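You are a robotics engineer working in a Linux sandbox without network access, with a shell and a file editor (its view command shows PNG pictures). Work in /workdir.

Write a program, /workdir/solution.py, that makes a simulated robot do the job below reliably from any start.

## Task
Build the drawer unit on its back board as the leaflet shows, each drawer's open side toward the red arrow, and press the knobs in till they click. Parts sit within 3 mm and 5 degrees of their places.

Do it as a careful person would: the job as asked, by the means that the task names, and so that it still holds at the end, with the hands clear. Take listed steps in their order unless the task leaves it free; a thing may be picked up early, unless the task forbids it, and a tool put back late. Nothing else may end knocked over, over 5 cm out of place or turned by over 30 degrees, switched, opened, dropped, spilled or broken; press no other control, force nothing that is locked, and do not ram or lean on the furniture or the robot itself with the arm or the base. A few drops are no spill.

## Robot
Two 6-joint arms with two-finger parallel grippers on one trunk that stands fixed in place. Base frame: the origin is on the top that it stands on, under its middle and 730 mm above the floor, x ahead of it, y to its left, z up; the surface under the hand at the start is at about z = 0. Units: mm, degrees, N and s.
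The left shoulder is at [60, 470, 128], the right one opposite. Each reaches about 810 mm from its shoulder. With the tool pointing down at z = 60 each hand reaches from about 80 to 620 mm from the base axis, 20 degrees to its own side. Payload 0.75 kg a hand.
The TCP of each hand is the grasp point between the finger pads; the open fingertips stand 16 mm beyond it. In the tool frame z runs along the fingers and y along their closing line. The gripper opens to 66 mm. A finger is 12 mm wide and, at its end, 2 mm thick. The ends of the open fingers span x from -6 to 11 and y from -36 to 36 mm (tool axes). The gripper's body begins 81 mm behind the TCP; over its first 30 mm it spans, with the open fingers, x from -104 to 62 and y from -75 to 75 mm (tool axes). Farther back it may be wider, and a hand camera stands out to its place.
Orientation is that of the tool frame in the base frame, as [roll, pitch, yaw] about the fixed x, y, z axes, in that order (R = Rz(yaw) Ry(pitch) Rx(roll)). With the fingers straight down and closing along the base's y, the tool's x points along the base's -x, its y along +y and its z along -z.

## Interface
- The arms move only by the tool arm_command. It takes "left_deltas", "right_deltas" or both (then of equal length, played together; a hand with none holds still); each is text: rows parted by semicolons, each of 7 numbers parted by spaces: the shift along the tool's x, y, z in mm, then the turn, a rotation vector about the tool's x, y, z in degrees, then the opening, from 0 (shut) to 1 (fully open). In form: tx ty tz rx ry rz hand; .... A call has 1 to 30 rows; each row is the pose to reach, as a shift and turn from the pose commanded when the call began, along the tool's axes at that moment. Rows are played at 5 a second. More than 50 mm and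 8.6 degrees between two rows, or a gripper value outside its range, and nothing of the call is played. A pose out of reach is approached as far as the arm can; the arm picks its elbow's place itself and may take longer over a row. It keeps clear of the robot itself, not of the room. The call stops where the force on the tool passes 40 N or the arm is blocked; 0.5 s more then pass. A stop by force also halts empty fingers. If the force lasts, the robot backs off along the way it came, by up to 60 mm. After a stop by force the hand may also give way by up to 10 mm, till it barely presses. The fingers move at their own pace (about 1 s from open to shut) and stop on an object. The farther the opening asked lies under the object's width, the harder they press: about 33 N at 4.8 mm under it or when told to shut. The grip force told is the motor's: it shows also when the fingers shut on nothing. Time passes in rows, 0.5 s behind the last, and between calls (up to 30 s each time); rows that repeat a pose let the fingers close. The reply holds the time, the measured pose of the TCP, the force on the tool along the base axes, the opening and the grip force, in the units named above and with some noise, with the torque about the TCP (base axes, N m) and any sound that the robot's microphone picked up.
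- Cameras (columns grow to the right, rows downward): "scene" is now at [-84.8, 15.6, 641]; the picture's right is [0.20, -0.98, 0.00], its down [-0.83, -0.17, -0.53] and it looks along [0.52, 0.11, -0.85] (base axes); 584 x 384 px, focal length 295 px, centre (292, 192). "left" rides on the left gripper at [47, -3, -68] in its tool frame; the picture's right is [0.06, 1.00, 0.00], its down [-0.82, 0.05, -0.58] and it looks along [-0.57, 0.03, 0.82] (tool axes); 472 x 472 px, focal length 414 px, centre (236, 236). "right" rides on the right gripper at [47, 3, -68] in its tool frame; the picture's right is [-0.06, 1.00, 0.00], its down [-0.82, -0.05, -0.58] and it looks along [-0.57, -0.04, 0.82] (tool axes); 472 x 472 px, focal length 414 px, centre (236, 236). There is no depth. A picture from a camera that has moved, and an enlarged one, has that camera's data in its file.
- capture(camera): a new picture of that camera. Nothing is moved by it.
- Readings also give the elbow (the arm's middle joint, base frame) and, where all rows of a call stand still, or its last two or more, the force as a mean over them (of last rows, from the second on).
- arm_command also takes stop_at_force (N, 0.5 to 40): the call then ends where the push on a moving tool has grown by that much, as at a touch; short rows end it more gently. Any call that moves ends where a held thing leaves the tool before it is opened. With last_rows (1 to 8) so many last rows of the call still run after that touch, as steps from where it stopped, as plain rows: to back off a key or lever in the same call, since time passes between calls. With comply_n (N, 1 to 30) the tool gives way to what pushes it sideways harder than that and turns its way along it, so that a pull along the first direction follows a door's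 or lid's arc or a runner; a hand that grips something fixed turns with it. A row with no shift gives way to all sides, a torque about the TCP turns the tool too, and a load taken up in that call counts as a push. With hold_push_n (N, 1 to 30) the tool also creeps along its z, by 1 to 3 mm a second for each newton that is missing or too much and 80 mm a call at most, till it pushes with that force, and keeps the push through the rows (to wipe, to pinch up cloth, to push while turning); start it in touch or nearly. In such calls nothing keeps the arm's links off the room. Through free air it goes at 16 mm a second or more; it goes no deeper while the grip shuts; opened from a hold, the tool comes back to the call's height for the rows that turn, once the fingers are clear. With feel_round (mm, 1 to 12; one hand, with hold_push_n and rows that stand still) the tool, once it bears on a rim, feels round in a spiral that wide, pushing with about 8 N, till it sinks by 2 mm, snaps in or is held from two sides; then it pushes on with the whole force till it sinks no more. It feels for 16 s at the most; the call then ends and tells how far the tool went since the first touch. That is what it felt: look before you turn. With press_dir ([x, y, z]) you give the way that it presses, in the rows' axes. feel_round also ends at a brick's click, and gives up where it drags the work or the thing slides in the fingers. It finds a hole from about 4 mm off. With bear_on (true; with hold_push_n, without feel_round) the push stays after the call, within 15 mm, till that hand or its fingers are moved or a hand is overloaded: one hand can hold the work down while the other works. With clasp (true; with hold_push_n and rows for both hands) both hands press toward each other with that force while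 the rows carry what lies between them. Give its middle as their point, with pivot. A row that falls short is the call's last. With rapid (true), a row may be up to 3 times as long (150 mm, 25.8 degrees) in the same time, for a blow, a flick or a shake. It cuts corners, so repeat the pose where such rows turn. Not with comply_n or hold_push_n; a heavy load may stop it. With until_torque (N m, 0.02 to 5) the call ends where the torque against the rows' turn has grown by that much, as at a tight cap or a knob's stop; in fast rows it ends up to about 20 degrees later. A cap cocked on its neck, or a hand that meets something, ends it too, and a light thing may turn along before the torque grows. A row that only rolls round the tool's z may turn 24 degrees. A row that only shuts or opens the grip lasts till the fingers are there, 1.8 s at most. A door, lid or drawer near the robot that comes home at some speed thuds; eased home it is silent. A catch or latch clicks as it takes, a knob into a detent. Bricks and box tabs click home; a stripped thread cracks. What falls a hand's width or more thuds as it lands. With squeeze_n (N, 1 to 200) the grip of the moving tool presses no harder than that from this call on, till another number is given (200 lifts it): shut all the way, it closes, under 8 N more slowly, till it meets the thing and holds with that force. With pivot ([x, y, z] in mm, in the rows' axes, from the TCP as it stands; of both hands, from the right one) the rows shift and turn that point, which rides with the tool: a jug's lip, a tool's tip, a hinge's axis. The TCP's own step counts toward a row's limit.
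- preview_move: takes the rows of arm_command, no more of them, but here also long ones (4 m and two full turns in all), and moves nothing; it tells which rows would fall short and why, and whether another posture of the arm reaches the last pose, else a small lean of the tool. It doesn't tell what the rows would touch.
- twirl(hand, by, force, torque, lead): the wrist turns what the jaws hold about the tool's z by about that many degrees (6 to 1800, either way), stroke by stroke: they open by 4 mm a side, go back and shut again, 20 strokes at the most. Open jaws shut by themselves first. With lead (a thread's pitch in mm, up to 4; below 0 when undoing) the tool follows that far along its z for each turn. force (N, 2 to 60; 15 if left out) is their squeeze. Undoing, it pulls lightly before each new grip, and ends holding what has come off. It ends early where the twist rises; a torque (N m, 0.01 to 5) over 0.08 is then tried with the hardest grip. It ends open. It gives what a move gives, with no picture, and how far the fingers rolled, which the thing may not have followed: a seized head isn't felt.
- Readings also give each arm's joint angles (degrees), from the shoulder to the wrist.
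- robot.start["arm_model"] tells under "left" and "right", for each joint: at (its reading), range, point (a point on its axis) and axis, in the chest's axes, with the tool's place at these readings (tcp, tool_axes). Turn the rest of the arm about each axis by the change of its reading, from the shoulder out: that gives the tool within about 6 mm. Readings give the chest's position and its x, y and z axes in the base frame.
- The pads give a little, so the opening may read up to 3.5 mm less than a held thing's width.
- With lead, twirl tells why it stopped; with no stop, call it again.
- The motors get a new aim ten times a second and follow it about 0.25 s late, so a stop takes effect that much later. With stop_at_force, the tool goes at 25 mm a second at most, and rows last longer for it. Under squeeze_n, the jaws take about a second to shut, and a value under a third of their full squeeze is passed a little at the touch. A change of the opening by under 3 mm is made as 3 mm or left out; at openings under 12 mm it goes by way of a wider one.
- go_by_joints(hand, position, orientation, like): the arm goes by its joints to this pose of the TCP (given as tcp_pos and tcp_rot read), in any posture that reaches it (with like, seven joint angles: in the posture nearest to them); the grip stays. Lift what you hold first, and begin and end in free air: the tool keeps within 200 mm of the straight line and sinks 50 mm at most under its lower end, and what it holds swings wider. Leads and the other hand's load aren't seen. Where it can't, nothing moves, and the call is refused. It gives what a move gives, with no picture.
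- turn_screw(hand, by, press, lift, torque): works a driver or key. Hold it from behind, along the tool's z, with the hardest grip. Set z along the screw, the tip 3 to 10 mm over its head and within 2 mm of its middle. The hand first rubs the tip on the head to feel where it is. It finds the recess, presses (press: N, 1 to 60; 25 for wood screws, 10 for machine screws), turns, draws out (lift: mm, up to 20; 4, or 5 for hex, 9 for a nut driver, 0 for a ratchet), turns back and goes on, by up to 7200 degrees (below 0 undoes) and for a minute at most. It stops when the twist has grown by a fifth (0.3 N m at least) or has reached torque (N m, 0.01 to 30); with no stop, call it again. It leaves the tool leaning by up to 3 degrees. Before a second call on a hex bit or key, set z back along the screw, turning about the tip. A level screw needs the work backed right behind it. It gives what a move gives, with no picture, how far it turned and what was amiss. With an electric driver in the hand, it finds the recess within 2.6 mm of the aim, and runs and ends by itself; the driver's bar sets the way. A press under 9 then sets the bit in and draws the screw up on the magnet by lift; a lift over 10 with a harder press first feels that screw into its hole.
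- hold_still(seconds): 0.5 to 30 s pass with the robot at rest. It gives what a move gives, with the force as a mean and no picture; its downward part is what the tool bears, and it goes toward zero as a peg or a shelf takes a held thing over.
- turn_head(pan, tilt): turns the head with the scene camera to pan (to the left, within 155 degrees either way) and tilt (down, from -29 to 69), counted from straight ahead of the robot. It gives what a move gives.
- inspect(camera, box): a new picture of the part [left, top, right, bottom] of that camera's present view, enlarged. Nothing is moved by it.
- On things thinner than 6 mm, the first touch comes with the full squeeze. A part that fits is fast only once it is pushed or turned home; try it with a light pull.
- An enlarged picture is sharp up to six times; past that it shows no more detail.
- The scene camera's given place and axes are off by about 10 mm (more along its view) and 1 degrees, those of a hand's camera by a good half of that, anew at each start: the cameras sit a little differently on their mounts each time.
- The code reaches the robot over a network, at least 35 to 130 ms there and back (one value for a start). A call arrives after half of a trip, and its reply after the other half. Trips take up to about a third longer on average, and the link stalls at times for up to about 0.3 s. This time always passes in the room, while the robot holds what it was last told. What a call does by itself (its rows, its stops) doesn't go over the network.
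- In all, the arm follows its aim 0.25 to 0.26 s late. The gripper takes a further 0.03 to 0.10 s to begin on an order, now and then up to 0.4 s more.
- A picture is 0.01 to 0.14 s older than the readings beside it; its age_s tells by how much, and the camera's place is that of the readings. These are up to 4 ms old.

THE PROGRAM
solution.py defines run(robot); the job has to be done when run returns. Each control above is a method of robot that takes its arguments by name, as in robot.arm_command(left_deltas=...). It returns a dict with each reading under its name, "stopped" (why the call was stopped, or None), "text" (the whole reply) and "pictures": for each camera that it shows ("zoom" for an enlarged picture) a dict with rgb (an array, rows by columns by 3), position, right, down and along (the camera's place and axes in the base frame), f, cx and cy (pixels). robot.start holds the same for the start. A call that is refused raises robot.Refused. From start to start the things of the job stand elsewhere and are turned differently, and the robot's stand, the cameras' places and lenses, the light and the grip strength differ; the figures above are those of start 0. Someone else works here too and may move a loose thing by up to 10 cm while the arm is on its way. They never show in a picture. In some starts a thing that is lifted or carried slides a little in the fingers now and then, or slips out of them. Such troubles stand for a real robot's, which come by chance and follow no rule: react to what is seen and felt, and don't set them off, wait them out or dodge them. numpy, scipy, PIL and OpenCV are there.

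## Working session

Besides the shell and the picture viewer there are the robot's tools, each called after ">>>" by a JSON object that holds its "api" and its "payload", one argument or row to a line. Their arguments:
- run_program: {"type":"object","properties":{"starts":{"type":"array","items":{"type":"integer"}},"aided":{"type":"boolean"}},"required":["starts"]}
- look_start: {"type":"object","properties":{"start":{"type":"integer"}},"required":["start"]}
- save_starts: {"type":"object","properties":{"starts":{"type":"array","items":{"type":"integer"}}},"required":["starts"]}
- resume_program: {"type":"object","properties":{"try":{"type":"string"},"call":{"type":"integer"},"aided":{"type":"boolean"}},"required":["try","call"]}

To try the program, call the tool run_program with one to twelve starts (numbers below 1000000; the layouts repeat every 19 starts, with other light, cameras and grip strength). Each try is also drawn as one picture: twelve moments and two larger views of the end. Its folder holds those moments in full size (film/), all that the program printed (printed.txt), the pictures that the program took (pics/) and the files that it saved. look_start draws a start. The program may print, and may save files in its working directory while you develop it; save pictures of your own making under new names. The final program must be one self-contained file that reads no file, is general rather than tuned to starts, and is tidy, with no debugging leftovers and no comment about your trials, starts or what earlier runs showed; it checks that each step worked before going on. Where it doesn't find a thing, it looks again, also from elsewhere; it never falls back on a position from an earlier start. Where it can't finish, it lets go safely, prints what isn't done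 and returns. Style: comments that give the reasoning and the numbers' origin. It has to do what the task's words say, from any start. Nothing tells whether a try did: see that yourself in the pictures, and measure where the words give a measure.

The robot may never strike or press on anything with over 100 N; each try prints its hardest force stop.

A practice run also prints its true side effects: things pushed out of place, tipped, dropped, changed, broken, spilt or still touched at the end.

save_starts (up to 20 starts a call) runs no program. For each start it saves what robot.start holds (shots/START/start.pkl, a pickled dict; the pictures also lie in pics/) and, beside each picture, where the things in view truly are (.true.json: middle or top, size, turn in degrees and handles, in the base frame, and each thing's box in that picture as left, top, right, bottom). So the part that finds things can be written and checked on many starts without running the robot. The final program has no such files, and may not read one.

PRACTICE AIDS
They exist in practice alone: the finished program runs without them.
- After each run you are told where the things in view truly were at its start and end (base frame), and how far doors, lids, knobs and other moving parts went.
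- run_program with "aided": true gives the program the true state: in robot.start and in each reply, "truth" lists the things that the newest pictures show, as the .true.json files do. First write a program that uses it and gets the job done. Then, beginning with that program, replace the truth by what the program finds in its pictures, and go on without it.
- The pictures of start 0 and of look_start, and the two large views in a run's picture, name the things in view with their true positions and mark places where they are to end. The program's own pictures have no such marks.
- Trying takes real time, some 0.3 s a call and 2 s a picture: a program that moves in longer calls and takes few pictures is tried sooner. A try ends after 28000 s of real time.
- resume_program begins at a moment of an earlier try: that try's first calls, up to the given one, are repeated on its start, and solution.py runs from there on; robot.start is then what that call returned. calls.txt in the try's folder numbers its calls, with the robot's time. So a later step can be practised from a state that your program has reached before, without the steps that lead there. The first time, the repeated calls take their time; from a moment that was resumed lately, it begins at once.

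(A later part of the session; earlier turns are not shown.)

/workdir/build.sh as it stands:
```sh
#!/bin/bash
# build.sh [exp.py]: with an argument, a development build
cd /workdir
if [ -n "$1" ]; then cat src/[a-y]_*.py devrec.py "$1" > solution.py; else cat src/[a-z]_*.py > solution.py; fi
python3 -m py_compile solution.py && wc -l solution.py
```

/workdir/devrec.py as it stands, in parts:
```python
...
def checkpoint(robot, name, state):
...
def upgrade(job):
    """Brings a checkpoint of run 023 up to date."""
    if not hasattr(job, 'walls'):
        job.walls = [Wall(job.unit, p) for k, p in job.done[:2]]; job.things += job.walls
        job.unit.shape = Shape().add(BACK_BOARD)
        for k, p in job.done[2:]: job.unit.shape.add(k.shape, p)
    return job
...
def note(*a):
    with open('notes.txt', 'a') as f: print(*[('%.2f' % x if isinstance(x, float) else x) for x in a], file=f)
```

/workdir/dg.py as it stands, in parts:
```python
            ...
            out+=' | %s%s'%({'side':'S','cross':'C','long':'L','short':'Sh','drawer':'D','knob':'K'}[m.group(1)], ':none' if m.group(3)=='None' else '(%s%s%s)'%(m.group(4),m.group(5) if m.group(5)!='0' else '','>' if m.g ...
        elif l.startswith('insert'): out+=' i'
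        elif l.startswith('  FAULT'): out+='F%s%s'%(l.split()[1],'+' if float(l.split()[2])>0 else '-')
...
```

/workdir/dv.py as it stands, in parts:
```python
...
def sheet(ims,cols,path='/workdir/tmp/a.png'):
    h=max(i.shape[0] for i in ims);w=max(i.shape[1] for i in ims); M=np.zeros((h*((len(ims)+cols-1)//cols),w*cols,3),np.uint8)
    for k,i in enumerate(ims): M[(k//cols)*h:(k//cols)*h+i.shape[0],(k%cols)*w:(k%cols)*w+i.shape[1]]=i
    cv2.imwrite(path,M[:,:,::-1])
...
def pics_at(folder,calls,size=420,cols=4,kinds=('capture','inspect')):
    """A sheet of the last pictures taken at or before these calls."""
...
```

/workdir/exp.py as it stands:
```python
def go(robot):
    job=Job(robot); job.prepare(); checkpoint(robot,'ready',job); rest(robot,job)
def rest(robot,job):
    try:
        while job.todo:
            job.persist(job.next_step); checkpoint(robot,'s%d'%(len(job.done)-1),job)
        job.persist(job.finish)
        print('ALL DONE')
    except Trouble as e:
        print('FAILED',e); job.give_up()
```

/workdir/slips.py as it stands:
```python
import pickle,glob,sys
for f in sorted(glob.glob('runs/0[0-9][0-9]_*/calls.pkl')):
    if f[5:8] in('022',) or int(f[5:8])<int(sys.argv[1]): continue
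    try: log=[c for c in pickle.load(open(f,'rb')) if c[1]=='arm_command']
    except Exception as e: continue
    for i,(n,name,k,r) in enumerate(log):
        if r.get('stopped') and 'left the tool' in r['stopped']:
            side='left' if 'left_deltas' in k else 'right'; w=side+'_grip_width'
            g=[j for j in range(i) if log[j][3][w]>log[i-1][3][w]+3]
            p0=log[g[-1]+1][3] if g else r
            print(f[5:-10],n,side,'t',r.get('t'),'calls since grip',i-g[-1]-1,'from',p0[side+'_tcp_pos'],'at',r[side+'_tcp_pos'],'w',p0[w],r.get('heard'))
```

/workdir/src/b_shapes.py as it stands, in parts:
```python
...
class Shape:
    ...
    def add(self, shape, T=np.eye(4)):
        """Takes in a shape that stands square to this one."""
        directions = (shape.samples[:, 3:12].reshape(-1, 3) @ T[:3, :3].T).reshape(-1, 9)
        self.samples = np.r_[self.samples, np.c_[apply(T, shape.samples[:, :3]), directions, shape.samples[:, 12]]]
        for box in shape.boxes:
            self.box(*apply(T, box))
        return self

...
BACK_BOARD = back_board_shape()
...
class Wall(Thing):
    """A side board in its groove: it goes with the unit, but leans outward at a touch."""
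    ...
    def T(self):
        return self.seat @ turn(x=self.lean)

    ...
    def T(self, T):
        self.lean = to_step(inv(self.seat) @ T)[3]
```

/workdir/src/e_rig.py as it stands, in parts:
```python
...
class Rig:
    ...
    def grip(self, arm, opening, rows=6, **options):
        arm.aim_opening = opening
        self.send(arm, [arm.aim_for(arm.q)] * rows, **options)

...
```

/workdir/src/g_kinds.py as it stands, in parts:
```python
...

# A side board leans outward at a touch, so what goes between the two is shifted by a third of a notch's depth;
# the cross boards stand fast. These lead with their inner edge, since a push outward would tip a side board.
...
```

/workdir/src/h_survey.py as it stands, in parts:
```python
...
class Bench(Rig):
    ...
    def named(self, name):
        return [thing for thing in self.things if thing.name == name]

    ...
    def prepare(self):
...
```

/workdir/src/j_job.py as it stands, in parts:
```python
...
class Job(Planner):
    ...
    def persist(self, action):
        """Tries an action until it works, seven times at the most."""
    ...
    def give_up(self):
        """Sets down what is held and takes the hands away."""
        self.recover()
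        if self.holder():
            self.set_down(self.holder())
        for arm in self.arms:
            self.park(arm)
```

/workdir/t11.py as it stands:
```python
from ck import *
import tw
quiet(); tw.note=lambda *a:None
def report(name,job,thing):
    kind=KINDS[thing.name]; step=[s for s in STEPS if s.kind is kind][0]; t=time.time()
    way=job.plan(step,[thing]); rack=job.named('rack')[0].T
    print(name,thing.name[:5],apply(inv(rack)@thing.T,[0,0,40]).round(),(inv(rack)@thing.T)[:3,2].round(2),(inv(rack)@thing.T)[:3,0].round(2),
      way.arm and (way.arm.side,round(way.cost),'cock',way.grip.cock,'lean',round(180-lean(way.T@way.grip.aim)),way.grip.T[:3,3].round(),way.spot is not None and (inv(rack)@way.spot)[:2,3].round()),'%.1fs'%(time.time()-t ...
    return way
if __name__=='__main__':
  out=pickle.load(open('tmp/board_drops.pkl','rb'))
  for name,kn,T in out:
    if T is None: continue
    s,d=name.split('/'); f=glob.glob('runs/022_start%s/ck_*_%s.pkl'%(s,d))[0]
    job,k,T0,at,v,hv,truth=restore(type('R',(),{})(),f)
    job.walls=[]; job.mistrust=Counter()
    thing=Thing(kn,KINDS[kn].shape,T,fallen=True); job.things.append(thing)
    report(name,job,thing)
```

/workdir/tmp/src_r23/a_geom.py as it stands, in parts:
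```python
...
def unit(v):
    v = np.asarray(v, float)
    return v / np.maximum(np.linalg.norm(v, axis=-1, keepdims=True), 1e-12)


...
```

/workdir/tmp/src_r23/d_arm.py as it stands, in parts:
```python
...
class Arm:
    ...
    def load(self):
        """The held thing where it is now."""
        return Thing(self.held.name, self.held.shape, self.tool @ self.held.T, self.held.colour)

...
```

```bash
cd /workdir && export OMP_NUM_THREADS=1 OPENBLAS_NUM_THREADS=1 && cat > t.py <<'E'
from t11 import *
job=upgrade(load('runs/023_start44','s0')) if False else load('runs/023_start44','s0')
job.walls=[Wall(job.unit,job.done[0][1])]; job.things+=job.walls; job.unit.shape=BACK_BOARD
th=[t for t in job.named('side board')][0]; print(th.T.round(2),th.fallen)
print([(t.name,t.T[:3,3].round()) for t in job.things])
report('44',job,th)
sheet(pics_at('runs/023_start44',[36,56,90],500),3)
E
python3 t.py; sed -n 36,60p runs/023_start44/calls.txt | cut -c1-200
```

```text
[[ -0.01   0.57   0.82 450.76]
 [ -1.    -0.01  -0.01 336.71]
 [  0.    -0.82   0.57  25.99]
 [  0.     0.     0.     1.  ]] True
[('pole', array([1., 7., 0.])), ('unit', array([282., 109.,  18.])), ('rack', array([335., 338.,   0.])), ('short divider', array([212., 340.,   8.])), ('short divider', array([253., 339.,   8.])), ('long divider', array([294., 338.,   8.])), ('cross board', array([335., 338.,   8.])), ('cross board', array([376., 337.,   8.])), ('leaflet', array([496., 148.,   0.])), ('tray', array([ 326., -423.,    0.])), ('strip', array([ 333., -263.,    0.])), ('drawer', array([418., -41.,   0.])), ('drawer', array([ 320., -185.,    0.])), ('drawer', array([307., -34.,   0.])), ('drawer', array([203., -77.,   0.])), ('drawer', array([111., -94.,   0.])), ('drawer', array([ 528., -134.,    0.])), ('side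 board', array([451., 337.,  26.])), ('wall', array([380., 101.,  10.]))]
44 side  [149.   0.  49.] [0.82 0.   0.57] [-0. -1.  0.] ('left', 116, 'cock', 0, 'lean', 79, array([-62.,   0.,  69.]), array([123.,   0.])) 0.1s
36 67.2 s arm_command
37 68.5 s arm_command
38 70.4 s arm_command
39 75.0 s arm_command
40 75.0 s inspect
41 75.3 s inspect
42 75.4 s inspect
43 75.5 s inspect
44 75.7 s inspect
45 75.8 s inspect
46 76.0 s inspect
47 76.2 s inspect
48 76.3 s inspect
49 76.5 s inspect
50 76.6 s inspect
51 76.8 s inspect
52 76.9 s inspect
53 77.1 s inspect
54 79.2 s arm_command
55 79.3 s capture
56 90.3 s arm_command
57 90.3 s capture
58 92.6 s arm_command
59 94.3 s arm_command
60 95.5 s arm_command
```

View /workdir/tmp/a.png

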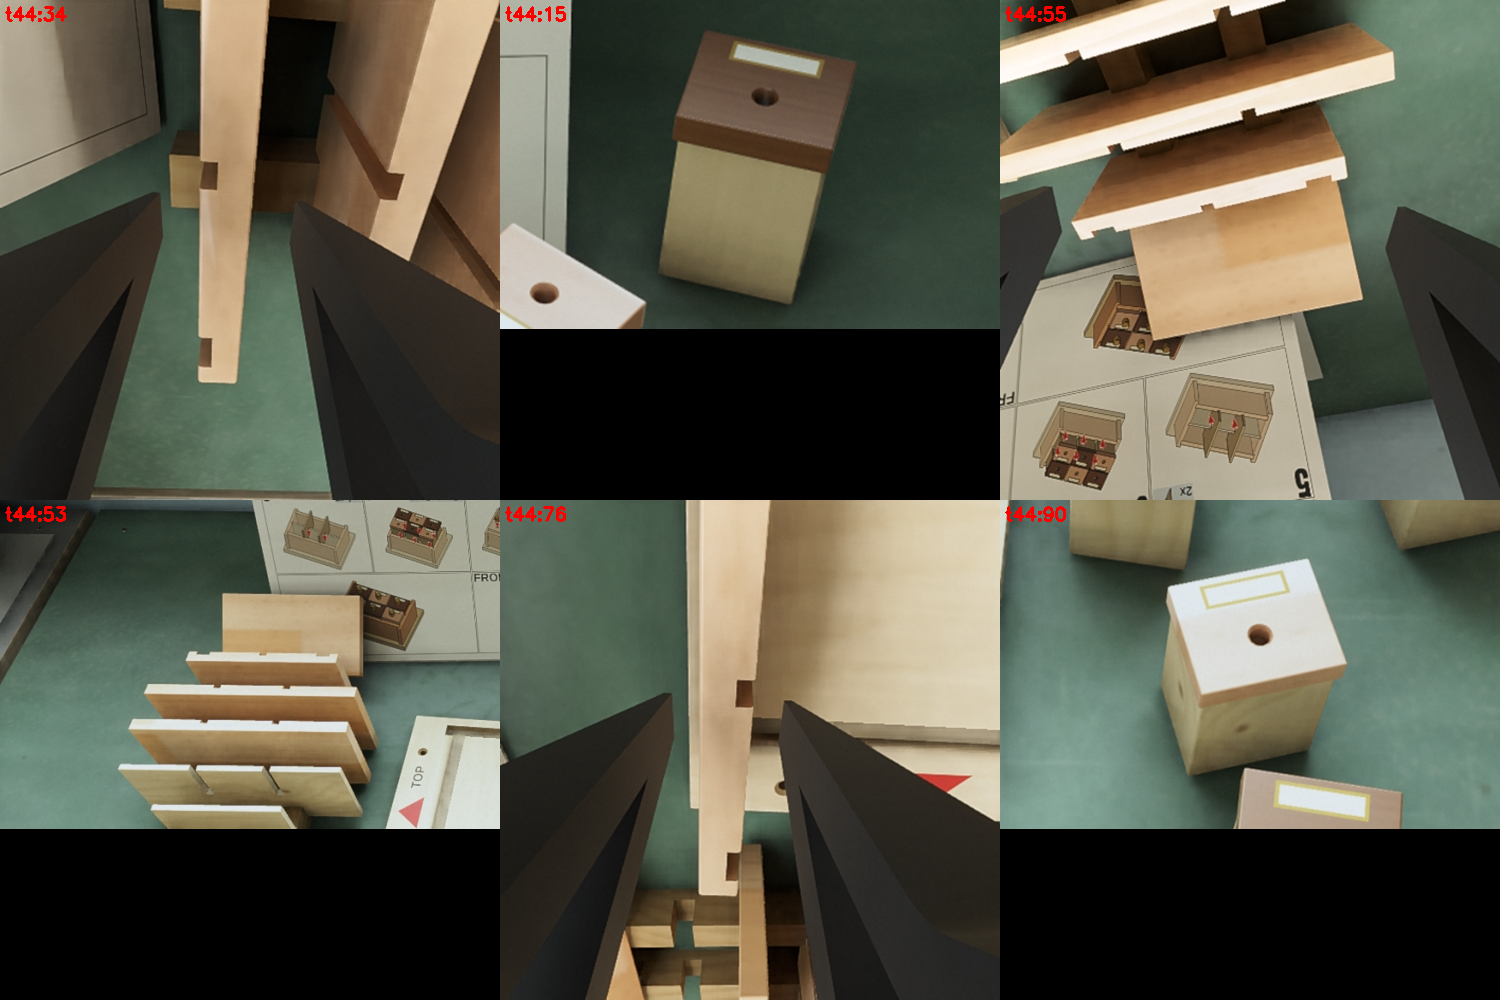

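```bash
cd /workdir && python3 slips.py 18 | tail -15; cat > exp_drop.py <<'E'
def go(robot):
    job=Job(robot); job.prepare(); checkpoint(robot,'ready',job); rest(robot,job)
DROP={'side board':0.6,'cross board':0.6,'long divider':0.6,'short divider':0.6,'drawer':0.35,'knob':0.35}
def rest(robot,job):
    rng=np.random.default_rng(); tried=set(); see=Job.see_load
    def see_load(self,arm):
        n=len(self.done)
        if n not in tried:
            tried.add(n)
            if rng.random()<DROP[arm.held.name]:
                note('DROP',arm.held.name,arm.load.T[:3,3],'call',robot.n)
                self.grip(arm,self.taken.grip.width+3,rows=3); self.grip(arm,0)
        see(self,arm)
    Job.see_load=see_load
    rec=Job.recover
    def recover(self):
        rec(self); checkpoint(robot,'r',self)
    Job.recover=recover
    try:
        while job.todo:
            job.persist(job.next_step); checkpoint(robot,'s%d'%(len(job.done)-1),job)
        job.persist(job.finish)
        print('ALL DONE')
    except Trouble as e:
        print('FAILED',e); job.give_up()
E
sed -i "s/        elif l.startswith('insert')/        elif l.startswith('DROP'): out+=' DROP'\n        elif l.startswith('found'): out+=' found(%s)'%l.split()[-2][:3]\n        elif l.startswith('insert')/" dg.py; ./build.sh exp_drop.py
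```

```text
020_start20 221 left t 382.9 calls since grip 49 from [326.8, 386.5, 79.4] at [324.3, 262.2, 246.5] w 11.4 None
020_start24 522 left t 1072.3 calls since grip 196 from [331.9, 386.5, 77.4] at [210.0, 269.2, 290.8] w 11.3 thud
021_start20 429 left t 712.6 calls since grip 2 from [272.5, -139.1, 103.2] at [271.9, -138.0, 134.3] w 50.6 None
021_start20 510 right t 853.1 calls since grip 2 from [351.6, -199.6, 34.2] at [352.6, -198.5, 173.2] w 16.4 thud
021_start22 376 left t 610.2 calls since grip 2 from [413.9, -51.9, 84.7] at [407.3, -38.5, 225.2] w 50.6 thud
021_start24 105 left t 170.1 calls since grip 2 from [332.3, 386.4, 74.9] at [332.2, 387.1, 172.8] w 11.3 None
023_start44 38 left t 70.4 calls since grip 2 from [452.1, 337.9, 72.7] at [453.0, 340.8, 176.1] w 11.6 None
023_start46 82 left t 129.6 calls since grip 2 from [410.5, 382.3, 74.6] at [410.8, 382.6, 176.1] w 11.3 None
023_start47 517 left t 945.2 calls since grip 2 from [273.6, -157.3, 101.2] at [269.8, -138.8, 233.2] w 50.6 None
2379 solution.py
```

>>> {"api": "run_program", "payload": {
  "starts": [44,33,1,3,4,6],
  "aided": true
}}

```text
start 44: the program ran to its end; ended at 493 s after 340 calls; force stops 0; side effects: none; picture: runs/024_start44/film.png
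truly, at the start (base frame, mm): grooved back board middle [281.0, 117.0, 9.0], turned -4.0 degrees; short divider middle [207.0, 335.0, 46.0], turned -90.0 degrees; short divider middle [248.0, 335.0, 46.0], turned -90.0 degrees; long divider middle [289.0, 335.0, 46.0], turned -90.0 degrees; cross board middle [330.0, 335.0, 50.0], turned -90.0 degrees; cross board middle [371.0, 335.0, 50.0], turned -90.0 degrees; side board middle [412.0, 335.0, 50.0], turned -90.0 degrees; side board middle [453.0, 335.0, 50.0], turned -90.0 degrees; pale drawer middle [203.0, -82.0, 44.0], turned -76.0 degrees; dark drawer middle [112.0, -100.0, 44.0], turned -99.0 degrees; pale drawer middle [322.0, -188.0, 44.0], turned -76.0 degrees; dark drawer middle [307.0, -38.0, 44.0], turned -99.0 degrees; pale drawer middle [417.0, -43.0, 44.0], turned 51.0 degrees; dark drawer middle [529.0, -135.0, 44.0], turned -107.0 degrees; brass knob middle [173.0, -293.0, 9.0], turned 68.0 degrees; brass knob middle [178.0, -336.0, 9.0], turned 175.0 degrees
truly, at the end (base frame, mm): grooved back board middle [280.0, 118.0, 9.0], turned -3.0 degrees; short divider middle [325.0, 427.0, 3.0], turned -4.0 degrees; short divider middle [339.0, 522.0, 3.0], turned -11.0 degrees; long divider middle [279.0, 106.0, 56.0], turned -3.0 degrees; cross board middle [282.0, 162.0, 52.0], turned 177.0 degrees; cross board middle [276.0, 48.0, 52.0], turned -3.0 degrees; side board middle [180.0, 110.0, 52.0], turned -93.0 degrees; side board middle [378.0, 101.0, 52.0], turned 87.0 degrees; pale drawer middle [203.0, -82.0, 44.0], turned -76.0 degrees; dark drawer middle [112.0, -100.0, 44.0], turned -99.0 degrees; pale drawer middle [322.0, -188.0, 44.0], turned -76.0 degrees; dark drawer middle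 [307.0, -38.0, 44.0], turned -99.0 degrees; pale drawer middle [417.0, -43.0, 44.0], turned 51.0 degrees; dark drawer middle [529.0, -135.0, 44.0], turned -107.0 degrees; brass knob middle [173.0, -293.0, 9.0], turned 68.0 degrees; brass knob middle [178.0, -336.0, 9.0], turned 175.0 degrees
FAILED no short divider is within reach
real 886 sim 488 calls 340

start 33: the program ran to its end; ended at 316 s after 242 calls; force stops 1, the hardest at 44 N; side effects: cab side1 is still touched; picture: runs/024_start33/film.png
truly, at the start (base frame, mm): grooved back board middle [186.0, 56.0, 9.0], turned 3.0 degrees; short divider middle [207.0, 335.0, 46.0], turned -90.0 degrees; short divider middle [248.0, 335.0, 46.0], turned -90.0 degrees; long divider middle [289.0, 335.0, 46.0], turned -90.0 degrees; cross board middle [330.0, 335.0, 50.0], turned -90.0 degrees; cross board middle [371.0, 335.0, 50.0], turned -90.0 degrees; side board middle [412.0, 335.0, 50.0], turned -90.0 degrees; side board middle [453.0, 335.0, 50.0], turned -90.0 degrees; pale drawer middle [215.0, -117.0, 44.0], turned -87.0 degrees; dark drawer middle [211.0, -207.0, 44.0], turned -84.0 degrees; pale drawer middle [307.0, -183.0, 44.0], turned -91.0 degrees; dark drawer middle [293.0, -100.0, 44.0], turned -73.0 degrees; pale drawer middle [383.0, -39.0, 44.0], turned -117.0 degrees; dark drawer middle [375.0, -175.0, 44.0], turned -89.0 degrees; brass knob middle [174.0, -281.0, 9.0], turned -132.0 degrees; brass knob middle [168.0, -322.0, 9.0], turned -7.0 degrees
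truly, at the end (base frame, mm): grooved back board middle [266.0, 110.0, 9.0], turned 4.0 degrees; short divider middle [207.0, 335.0, 46.0], turned -90.0 degrees; short divider middle [248.0, 335.0, 46.0], turned -90.0 degrees; long divider middle [289.0, 335.0, 46.0], turned -90.0 degrees; cross board middle [330.0, 335.0, 50.0], turned -90.0 degrees; cross board middle [371.0, 335.0, 50.0], turned -90.0 degrees; side board middle [433.0, 261.0, 25.0], turned -115.0 degrees; side board middle [287.0, 466.0, 190.0], turned 9.0 degrees; pale drawer middle [215.0, -117.0, 44.0], turned -87.0 degrees; dark drawer middle [211.0, -207.0, 44.0], turned -84.0 degrees; pale drawer middle [307.0, -183.0, 44.0], turned -91.0 degrees; dark drawer middle [293.0, -100.0, 44.0], turned -73.0 degrees; pale drawer middle [383.0, -39.0, 44.0], turned -117.0 degrees; dark drawer middle [375.0, -175.0, 44.0], turned -89.0 degrees; brass knob middle [174.0, -281.0, 9.0], turned -132.0 degrees; brass knob middle [168.0, -322.0, 9.0], turned -7.0 degrees
FAILED there is no room to set the side board down
Trouble('there is no room to set the side board down')
real 558 sim 305 calls 242

start 1: the program ran to its end; ended at 360 s after 293 calls; force stops 0; side effects: none; picture: runs/024_start1/film.png
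truly, at the start (base frame, mm): grooved back board middle [235.0, 129.0, 9.0], turned -173.0 degrees; short divider middle [207.0, 385.0, 46.0], turned -90.0 degrees; short divider middle [248.0, 385.0, 46.0], turned -90.0 degrees; long divider middle [289.0, 385.0, 46.0], turned -90.0 degrees; cross board middle [330.0, 385.0, 50.0], turned -90.0 degrees; cross board middle [371.0, 385.0, 50.0], turned -90.0 degrees; side board middle [412.0, 385.0, 50.0], turned -90.0 degrees; side board middle [453.0, 385.0, 50.0], turned -90.0 degrees; pale drawer middle [212.0, -47.0, 44.0], turned -94.0 degrees; dark drawer middle [135.0, -109.0, 44.0], turned -101.0 degrees; pale drawer middle [262.0, -151.0, 44.0], turned -121.0 degrees; dark drawer middle [300.0, -35.0, 44.0], turned -55.0 degrees; pale drawer middle [435.0, 23.0, 44.0], turned -76.0 degrees; dark drawer middle [463.0, -159.0, 44.0], turned -96.0 degrees; brass knob middle [169.0, -244.0, 9.0], turned -54.0 degrees; brass knob middle [165.0, -281.0, 9.0], turned 92.0 degrees
truly, at the end (base frame, mm): grooved back board middle [250.0, 142.0, 9.0], turned -172.0 degrees; short divider middle [207.0, 385.0, 46.0], turned -90.0 degrees; short divider middle [248.0, 385.0, 46.0], turned -90.0 degrees; long divider middle [289.0, 385.0, 46.0], turned -90.0 degrees; cross board middle [255.0, 97.0, 52.0], turned 8.0 degrees; cross board middle [427.0, 492.0, 6.0], turned 176.0 degrees; side board middle [346.0, 167.0, 52.0], turned 98.0 degrees; side board middle [150.0, 140.0, 52.0], turned -82.0 degrees; pale drawer middle [212.0, -47.0, 44.0], turned -94.0 degrees; dark drawer middle [135.0, -109.0, 44.0], turned -101.0 degrees; pale drawer middle [262.0, -151.0, 44.0], turned -121.0 degrees; dark drawer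 middle [300.0, -35.0, 44.0], turned -55.0 degrees; pale drawer middle [435.0, 23.0, 44.0], turned -76.0 degrees; dark drawer middle [463.0, -159.0, 44.0], turned -96.0 degrees; brass knob middle [169.0, -244.0, 9.0], turned -54.0 degrees; brass knob middle [165.0, -281.0, 9.0], turned 92.0 degrees
FAILED no cross board is within reach
real 644 sim 342 calls 293

start 3: the program ran to its end; ended at 2738 s after 1323 calls; force stops 0; side effects: none; picture: runs/024_start3/film.png
truly, at the start (base frame, mm): grooved back board middle [317.0, 131.0, 9.0], turned -76.0 degrees; short divider middle [207.0, 385.0, 46.0], turned -90.0 degrees; short divider middle [248.0, 385.0, 46.0], turned -90.0 degrees; long divider middle [289.0, 385.0, 46.0], turned -90.0 degrees; cross board middle [330.0, 385.0, 50.0], turned -90.0 degrees; cross board middle [371.0, 385.0, 50.0], turned -90.0 degrees; side board middle [412.0, 385.0, 50.0], turned -90.0 degrees; side board middle [453.0, 385.0, 50.0], turned -90.0 degrees; pale drawer middle [111.0, 35.0, 44.0], turned -71.0 degrees; dark drawer middle [98.0, -83.0, 44.0], turned 20.0 degrees; pale drawer middle [232.0, -109.0, 44.0], turned -104.0 degrees; dark drawer middle [332.0, -86.0, 44.0], turned -108.0 degrees; pale drawer middle [420.0, -55.0, 44.0], turned -96.0 degrees; dark drawer middle [420.0, -152.0, 44.0], turned -98.0 degrees; brass knob middle [210.0, -215.0, 23.0], turned 90.0 degrees; brass knob middle [161.0, -257.0, 9.0], turned -119.0 degrees
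truly, at the end (base frame, mm): grooved back board middle [312.0, 140.0, 9.0], turned -74.0 degrees; short divider middle [291.0, 168.0, 56.0], turned 16.0 degrees; short divider middle [309.0, 106.0, 56.0], turned 16.0 degrees; long divider middle [300.0, 137.0, 56.0], turned -74.0 degrees; cross board middle [245.0, 122.0, 52.0], turned -74.0 degrees; side board middle [273.0, 233.0, 52.0], turned -164.0 degrees; side board middle [327.0, 42.0, 52.0], turned 16.0 degrees; pale drawer middle [256.0, 192.0, 62.0], turned -74.0 degrees; dark drawer middle [274.0, 130.0, 62.0], turned -74.0 degrees; pale drawer middle [173.0, 4.0, 25.0], turned 31.0 degrees; dark drawer middle [309.0, 207.0, 62.0], turned -74.0 degrees; pale drawer middle [326.0, 145.0, 62.0], turned -74.0 degrees; dark drawer middle [343.0, 83.0, 62.0], turned -74.0 degrees; brass knob middle [210.0, -215.0, 23.0], turned 90.0 degrees; brass knob middle [161.0, -257.0, 9.0], turned -119.0 degrees; brass knob middle [222.0, -287.0, 9.0], turned 43.0 degrees
FAILED no drawer is to be seen
real 4130 sim 2738 calls 1323

start 4: the program ran to its end; ended at 1802 s after 898 calls; force stops 0; side effects: none; picture: runs/024_start4/film.png
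truly, at the start (base frame, mm): grooved back board middle [295.0, 89.0, 9.0], turned -173.0 degrees; short divider middle [207.0, 335.0, 46.0], turned -90.0 degrees; short divider middle [248.0, 335.0, 46.0], turned -90.0 degrees; long divider middle [289.0, 335.0, 46.0], turned -90.0 degrees; cross board middle [330.0, 335.0, 50.0], turned -90.0 degrees; cross board middle [371.0, 335.0, 50.0], turned -90.0 degrees; side board middle [412.0, 335.0, 50.0], turned -90.0 degrees; side board middle [453.0, 335.0, 50.0], turned -90.0 degrees; pale drawer middle [121.0, -80.0, 44.0], turned -117.0 degrees; dark drawer middle [175.0, -204.0, 44.0], turned -93.0 degrees; pale drawer middle [322.0, -219.0, 44.0], turned -85.0 degrees; dark drawer middle [298.0, -89.0, 44.0], turned -64.0 degrees; pale drawer middle [406.0, -75.0, 44.0], turned -94.0 degrees; dark drawer middle [407.0, -178.0, 44.0], turned -97.0 degrees; brass knob middle [210.0, -265.0, 23.0], turned 90.0 degrees; brass knob middle [152.0, -302.0, 9.0], turned 153.0 degrees
truly, at the end (base frame, mm): grooved back board middle [293.0, 92.0, 9.0], turned -172.0 degrees; short divider middle [260.0, 100.0, 56.0], turned -83.0 degrees; short divider middle [323.0, 108.0, 56.0], turned 97.0 degrees; long divider middle [292.0, 104.0, 56.0], turned -172.0 degrees; cross board middle [285.0, 161.0, 52.0], turned -173.0 degrees; cross board middle [299.0, 48.0, 52.0], turned 7.0 degrees; side board middle [390.0, 117.0, 52.0], turned -83.0 degrees; side board middle [193.0, 92.0, 52.0], turned -83.0 degrees; pale drawer middle [224.0, 123.0, 62.0], turned -172.0 degrees; dark drawer middle [231.0, 69.0, 62.0], turned -172.0 degrees; pale drawer middle [351.0, 140.0, 62.0], turned -173.0 degrees; dark drawer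 middle [358.0, 86.0, 62.0], turned -173.0 degrees; pale drawer middle [295.0, 78.0, 62.0], turned -172.0 degrees; dark drawer middle [288.0, 131.0, 62.0], turned -172.0 degrees; brass knob middle [294.0, 83.0, 112.0], turned -2.0 degrees; brass knob middle [288.0, 136.0, 112.0], turned -128.0 degrees
ALL DONE
real 3129 sim 1801 calls 898

start 6: the program ran to its end; ended at 2136 s after 997 calls; force stops 0; side effects: none; picture: runs/024_start6/film.png
truly, at the start (base frame, mm): grooved back board middle [281.0, 117.0, 9.0], turned -4.0 degrees; short divider middle [207.0, 335.0, 46.0], turned -90.0 degrees; short divider middle [248.0, 335.0, 46.0], turned -90.0 degrees; long divider middle [289.0, 335.0, 46.0], turned -90.0 degrees; cross board middle [330.0, 335.0, 50.0], turned -90.0 degrees; cross board middle [371.0, 335.0, 50.0], turned -90.0 degrees; side board middle [412.0, 335.0, 50.0], turned -90.0 degrees; side board middle [453.0, 335.0, 50.0], turned -90.0 degrees; pale drawer middle [203.0, -82.0, 44.0], turned -76.0 degrees; dark drawer middle [112.0, -100.0, 44.0], turned -99.0 degrees; pale drawer middle [322.0, -188.0, 44.0], turned -76.0 degrees; dark drawer middle [307.0, -38.0, 44.0], turned -99.0 degrees; pale drawer middle [417.0, -43.0, 44.0], turned 51.0 degrees; dark drawer middle [529.0, -135.0, 44.0], turned -107.0 degrees; brass knob middle [173.0, -293.0, 9.0], turned 68.0 degrees; brass knob middle [178.0, -336.0, 9.0], turned 175.0 degrees
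truly, at the end (base frame, mm): grooved back board middle [282.0, 115.0, 9.0], turned -4.0 degrees; short divider middle [249.0, 105.0, 56.0], turned 86.0 degrees; short divider middle [313.0, 100.0, 56.0], turned 86.0 degrees; long divider middle [281.0, 102.0, 56.0], turned -4.0 degrees; cross board middle [286.0, 159.0, 52.0], turned 176.0 degrees; cross board middle [277.0, 45.0, 52.0], turned -4.0 degrees; side board middle [182.0, 109.0, 52.0], turned -94.0 degrees; side board middle [380.0, 95.0, 52.0], turned 86.0 degrees; pale drawer middle [342.0, 71.0, 62.0], turned -4.0 degrees; dark drawer middle [347.0, 125.0, 62.0], turned -4.0 degrees; pale drawer middle [215.0, 80.0, 62.0], turned -4.0 degrees; dark drawer middle [279.0, 75.0, 62.0], turned -4.0 degrees; pale drawer middle [284.0, 130.0, 62.0], turned -4.0 degrees; dark drawer middle [219.0, 134.0, 62.0], turned -4.0 degrees; brass knob middle [347.0, 120.0, 112.0], turned -15.0 degrees; brass knob middle [215.0, 75.0, 112.0], turned -12.0 degrees
ALL DONE
real 3760 sim 2135 calls 997
```

```bash
cd /workdir; python3 dg.py 24
```

```text
== 1 draw | S(l) DROP
   T[the side board isn't in the hand as it should be @62] | S(l10) i. | S:none
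   T[no side board is to be seen @100] found(179) | S(l) DROP
   T[the side board isn't in the hand as it should be @126] found(0.0) | S(l) i. | C(l) i...... | C(l) DROP
   T[the cross board isn't in the hand as it should be @212] found(89.) | C:none
   T[no cross board is within reach @226] | C:none
   T[no cross board is within reach @238] | C:none
   T[no cross board is within reach @249] | C:none
   T[no cross board is within reach @260] | C:none
   T[no cross board is within reach @271] | C:none
   T[no cross board is within reach @282]
== 3 | S(l) DROP
   T[the side board isn't in the hand as it should be @40] found(0.0) | S(l) i.F0+ i. | S(l) DROP
   T[the side board isn't in the hand as it should be @107] found(0.3) | S(l) i. | C(l) i...... | C(l) DROP
   T[the cross board isn't in the hand as it should be @192] found(0.1) | C(l) i...... | L(l) i...... | Sh(l) DROP
   T[the short divider isn't in the hand as it should be @288] found(0.2) | Sh(l) i..F1+ i...... | Sh(l) i.... | D(l30) i.. | D(l20) DROP
   T[the drawer isn't in the hand as it should be @419] found(156) | D(l30)
   T[a drawer isn't where it was @431] found(0.0) | D(l20) i.. | D(r60) i.. | D(l30)
   T[the fingers landed on something @496] | D(l30) DROP
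   T[the drawer isn't in the hand as it should be @512] found(0.1) | D(l30) i.. | D(r40) DROP
   T[the drawer isn't in the hand as it should be @554] found(0.2) | D(r40) i... | D(r38>) found(88.) | D(r46>) found(88.) | D(r46>) found(88.) | D(r46>) found(88.) | D(r46>) found(88.)
   T[the drawer can't be brought within reach @689] | D(r46>) found(88.) | D(r46>) found(88.) | D(r46>) found(88.) | D(r46>) found(88.) | D(r46>) found(88.)
   T[the drawer can't be brought within reach @791] | D(r46>) found(88.) | D(r46>) found(88.) | D(r46>) found(88.) | D(r46>) found(88.) | D(r46>) found(88.)
   T[the drawer can't be brought within reach @893] | D(r46>) found(88.) | D(r46>) found(88.) | D(r46>) found(88.) | D(r46>) found(88.) | D(r46>) found(88.)
   T[the drawer can't be brought within reach @995] | D(r46>) found(88.) | D(r46>) found(88.) | D(r46>) found(88.) | D(r46>) | D:none
   T[no drawer is to be seen @1113] found(88.) | D(r46>) found(88.) | D(r46>) found(88.) | D(r46>) found(88.) | D(r46>) found(88.) | D(r46>) found(88.)
   T[the drawer can't be brought within reach @1218] | D(r46>) found(88.) | D(r46>) found(88.) | D(r46>) | D:none
   T[no drawer is to be seen @1317] found(88.)
== 33 draw | S(l) DROP
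   T[the side board isn't in the hand as it should be @62] found(11.) found(73.) | S(l12)
   T[the fingers landed on something @86] | S:none
   T[no side board is to be seen @110] found(179) | S(l1)
   T[the left arm stopped: stopped in row 5 (left hand): the force on the tool p @133] | S(l2>) found(89.) | S(l90>)
   T[something is in the way where the side board was to be set down @200] found(84.)
   T[there is no room to set the side board down @216]
   T[there is no room to set the side board down @229]  
== 4 | S(l) DROP
   T[the side board isn't in the hand as it should be @42] found(150) found(3.9) | S(l) i. | S(l29>)
   T[the fingers didn't close on the side board @88] found(179) found(90.) | S(l89>) | S(l) i. | C(l) i...... | C(l) i...... | L(l) i.F0+ i...... | Sh(l) DROP
   T[the short divider isn't in the hand as it should be @284] | Sh(l10) i.... | Sh:none
   T[no short divider is to be seen @328] found(0.3) | Sh(l) DROP
   T[the short divider isn't in the hand as it should be @347] found(90.) | Sh(l90>)
   T[something is in the way where the short divider was to be set down @371]
   T[something is in the way where the short divider was to be set down @385]
   T[something is in the way where the short divider was to be set down @399] | Sh(l) i.... | D(r50) DROP
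   T[the drawer isn't in the hand as it should be @458] found(0.2) | D(l20) i.. | D(l30) i.. | D(r30) i.. | D(r>) | D(l10) i.. | D(r>) | D(l10) i.. | D(l40) DROP
   T[the drawer isn't in the hand as it should be @635] found(0.2) | D(l40) i.. | K(r45) DROP
   T[the knob isn't in the hand as it should be @689] | K(r45) i.P | K(r25) i.P | K(r15) DROP
   T[the knob isn't in the hand as it should be @757] | K(r25) i.P | K(r45) i.P | K(r20>) | K(r40) i.P | K(r>) | K(r45) i.P
== 44 | S(l) i. | S(l) i. | C(l) i...... | C(l) DROP
   T[the cross board isn't in the hand as it should be @121] found(0.1) | C(l) i.F0+ i...... | L(l) i.F0+ i...... | Sh(l) DROP
   T[the short divider isn't in the hand as it should be @247] found(23.) found(3.6) | Sh(l23>)
   T[the short divider isn't in the hand as it should be @269] found(89.) | Sh:none
   T[no short divider is within reach @285] | Sh:none
   T[no short divider is within reach @297] | Sh:none
   T[no short divider is within reach @309] found(89.) | Sh:none
   T[no short divider is within reach @321] | Sh:none
   T[no short divider is within reach @331]
== 6 | S(l) i.F0+ i. | S(l) DROP
   T[the side board isn't in the hand as it should be @79] found(0.3) | S(l>) | S(l) i. | C(l) i.F0+ i...... | C(l) i...... | L(l) DROP
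   T[the long divider isn't in the hand as it should be @228] found(0.0) | L(l) i...... | Sh(l) i..F1+ i..F1+ i..F1+ i.... | Sh(l10) i..F1+ i.... | D(l10) DROP
   T[the drawer isn't in the hand as it should be @430] found(0.0) found(88.) | D(r40) i... | D(r10>)
   T[the right arm stopped: stopped in row 6 (right hand): the held thing left t @479] found(88.) | D(l30) i.. | D(r30) i.F0+ i.. | D(r20>) DROP
   T[the drawer isn't in the hand as it should be @560] found(0.1) | D(r20>) | D(l20) i.. | D(r58>) DROP
   T[the drawer isn't in the hand as it should be @617] found(88.) | D(r48>) found(0.2) | D(l20) i.. | D(r2>) found(88.) | D(r59>) found(0.2) | D(r40) i.. | K(r45) i.P | K(r>)
   T[the right arm stopped: stopped in row 5 (right hand): the held thing left t @777] | K(r25) i.P | K(r15>) | K(r40) i.P | K(r15) DROP
   T[the knob isn't in the hand as it should be @860] | K(r30) i.P | K(r20>)
   T[the fingers didn't close on the knob @897] | K(r20>)
   T[the fingers didn't close on the knob @911] | K(r20>) | K(r45) i.P | K(r20>) | K(r45) i.P
```

```bash
cd /workdir && python3 dg.py 23 | cut -c1-260; python3 dg.py 21 | cut -c1-200 | grep ==; diff <(cd tmp/src_r23; cat *.py) <(cd src; cat *.py) | grep -c '^[<>]'; cat sn.py
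```

```text
== 20 draw | S(l) i. | S(l) i. | C(l) i...... | C(l) i...... | L(l) i...... | Sh(l) i.... | Sh(l) i.... | D(l20) i.. | D(l20) i.. | D(l40) i.. | D(l10) i.. | D(r20>) | D(l) i.. | D(l50) i.. | K(r50) i.P | K(r45) i.P | K(r15) i.P | K(r15>) | K(l45) i.P | K(r20>
== 26 | S(l) i. | S(l) i. | C(l) i...... | C(l) i...... | L(l) i...... | Sh(l) i.... | Sh(l) i..F1+ i.F0- i.... | D(l10) i.. | D(l20) i.. | D(l40) i.. | D(l30) i.. | D(r50) i.. | D(r>) | D(l10) i.. | K(l45) i.P | K(r50) i.P | K(r15) i.P | K(r>) | K(l45) i.F0+ 
   T[a knob isn't where it was @629] | K(r>)
   T[the fingers didn't close on the knob @641] | K(r>) !! | K(r20>) | K(r45) i.P
== 33 draw | S(l) i. | S(l) i. | C(l) i...... | C(l) i......... STR [ 8.81 -0.09] left i........
   T[the unit or the held part isn't where it should be @240] i !! i !! i !! i !! i !! i !!  
== 42 | S(l) i. | S(l) i. | C(l) i...... | C(l) i...... | L(l) i........ | Sh(l) i.... | Sh(l) i.... | D(r50) i.. | D(l30) i.. | D(l20) i.. | D(r>) | D(l20) i.. | D(r>) | D(l20) i.. | D(l40) i.. | K(r45) i.P | K(r45) i.P | K(r15) i.P | K(r>) | K(l40) i.P | K(r
== 44 | S(l)
   T[the left arm stopped: stopped in row 4 (left hand): the held thing left the @38] found(55.) | S(l) i. | S:none
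   T[no side board is within reach @77] | S:none !! | S:none !! | S:none !! | S:none !! | S:none !! | S:none !!
== 46 draw | S(l) i. | S(l)
   T[the left arm stopped: stopped in row 4 (left hand): the held thing left the @82] found(0.3) | S(l) i. | C(l) i...... | C(l) i...... | L(l) i...... | Sh(l) i.F0- i.... | Sh(l) i.... | D(l) i.. | D(l20) i.. | D(l30) i.. | D(r30) i.. | D(r40) i.. | D(l20) i.
   T[a knob isn't where it was @573] | K(r15) i.P | K:none
   T[no knob is to be seen @643] | K(r20) i.P
== 47 | S(l) i. | S(l) i. | C(l) i...... | C(l) i...... | L(l) i....... STR [6.32 0.05] left i...... STR [ 6.45 -0.11] left i........ | Sh(l) i.... | Sh(l) i.... | D(l20) i.. | D(l10) i.. | D(r>) | D(l10) i.. | D(l30) i.. | D(r10>) | D(l10) i.. | D(l40)
   T[the left arm stopped: stopped in row 6 (left hand): the held thing left the @517] found(87.) | D(r38>) found(0.3) | D(l20>) | D(l10) i.. | K(r50) i.P | K(r45) i.P | K(r40) i.P | K(r40) i.P | K(r15>) | K(r40) i.P | K(r20>) | K(r45) i.P
== 48 draw | S(l) i. | S(l) i. | C(l) i...... | C(l) i...... | L(l) i...... | Sh(l) i.... | Sh(l) i.... | D(l30>) | D(l) i.. | D(l30) i.. | D(r30) i.. | D(r50) i.. | D(r20) i.. | D(r30) i.. | K(r45) i.P | K(r45) i.P | K(r45) i.P | K(r40) i.P | K(r15) i.P | K(r
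== 20 draw | S(l) i. | S(l) i. | C(l) i...... | C(l) i...... | L(l) i...... | Sh(l) i.... | Sh(l) i.... | D(l20) i.. | D(l20) i.. | D(l40) i.. | D(l10) i.. | D(r>) | D(l) i.. | D(l50)
== 22 | S(l) i.F0+ i. | S(l) i. | C(l) i....... | C(l) i...... | L(l) i...... | Sh(l) i.... | Sh(l) i.F0- i.... | D(l30) i.. | D(l20) i.. | D(r60) i.. | D(l30)
== 24 draw | S(l) i. | S(l) i. | C(l)
== 26 | S(l) i. | S(l) i. | C(l) i...... | C(l) i...... | L(l) i...... | Sh(l) i.... | Sh(l) i.F0- i.... | D(l20) i.. | D(l10) i.. | D(l10) i.. | D(l30) i.. | D(r40) i.. | D(r20) i.. | K(l45) i.P | K(
== 33 draw | S(l) i. | S(l) i. | C(l) i...... | C(l) i........ | L(l) STR [0.22 6.39] left i...... | Sh(l) i.... | Sh(l) i..F1+ i.... | D(r30) i... | D(l20) i.. | D(l20) i.. | D(r20) i.. | D(r>) | D(l
== 37 draw draw | S(l) i. | S(l) i. | C(l) i.F0+ i.F0+ i...... | C(l) i....... | L(l) i.F0- i...... | Sh(l) i...... | Sh(l) i.... | D(l20) i.. | D(l20) i.. | D(l40) i.. | D(l20) i.. | D(r30>) | D(l10)
253
import sys,re,glob
# nt.py run start from to [kinds]: compact notes
f=glob.glob('runs/%03d_start%s/notes.txt'%(int(sys.argv[1]),sys.argv[2]))[0]
L=open(f).read().split('\n'); a=sys.argv[3] if len(sys.argv)>3 else ''; b=sys.argv[4] if len(sys.argv)>4 and sys.argv[4] else 'Traceback'
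keep=sys.argv[5].split(',') if len(sys.argv)>5 else None
on=False
for l in L:
    if a in l: on=True
    if on and b in l: break
    if not on or (keep and not any(l.strip().startswith(k) for k in keep)): continue
    if l.strip().startswith('measure') and not (keep and 'measure' in keep and 'X' in keep):
        m=re.findall(r'\[([^\]]*)\]',l); h=list(map(int,m[1].split())); e=list(map(int,m[2].split()))
        l='  m '+' '.join('%d/%d'%p for p in zip(h,e))+(' |'+' '.join(m[3].split()[-6:]) if len(m)>3 else '')
    l=re.sub(r'(-?\d+\.\d)\d',r'\1',re.sub(r'(?<=\S) +',' ',l)).replace('array','').replace('[ ','[').replace(' ]',']')
    print(l[:170])
```

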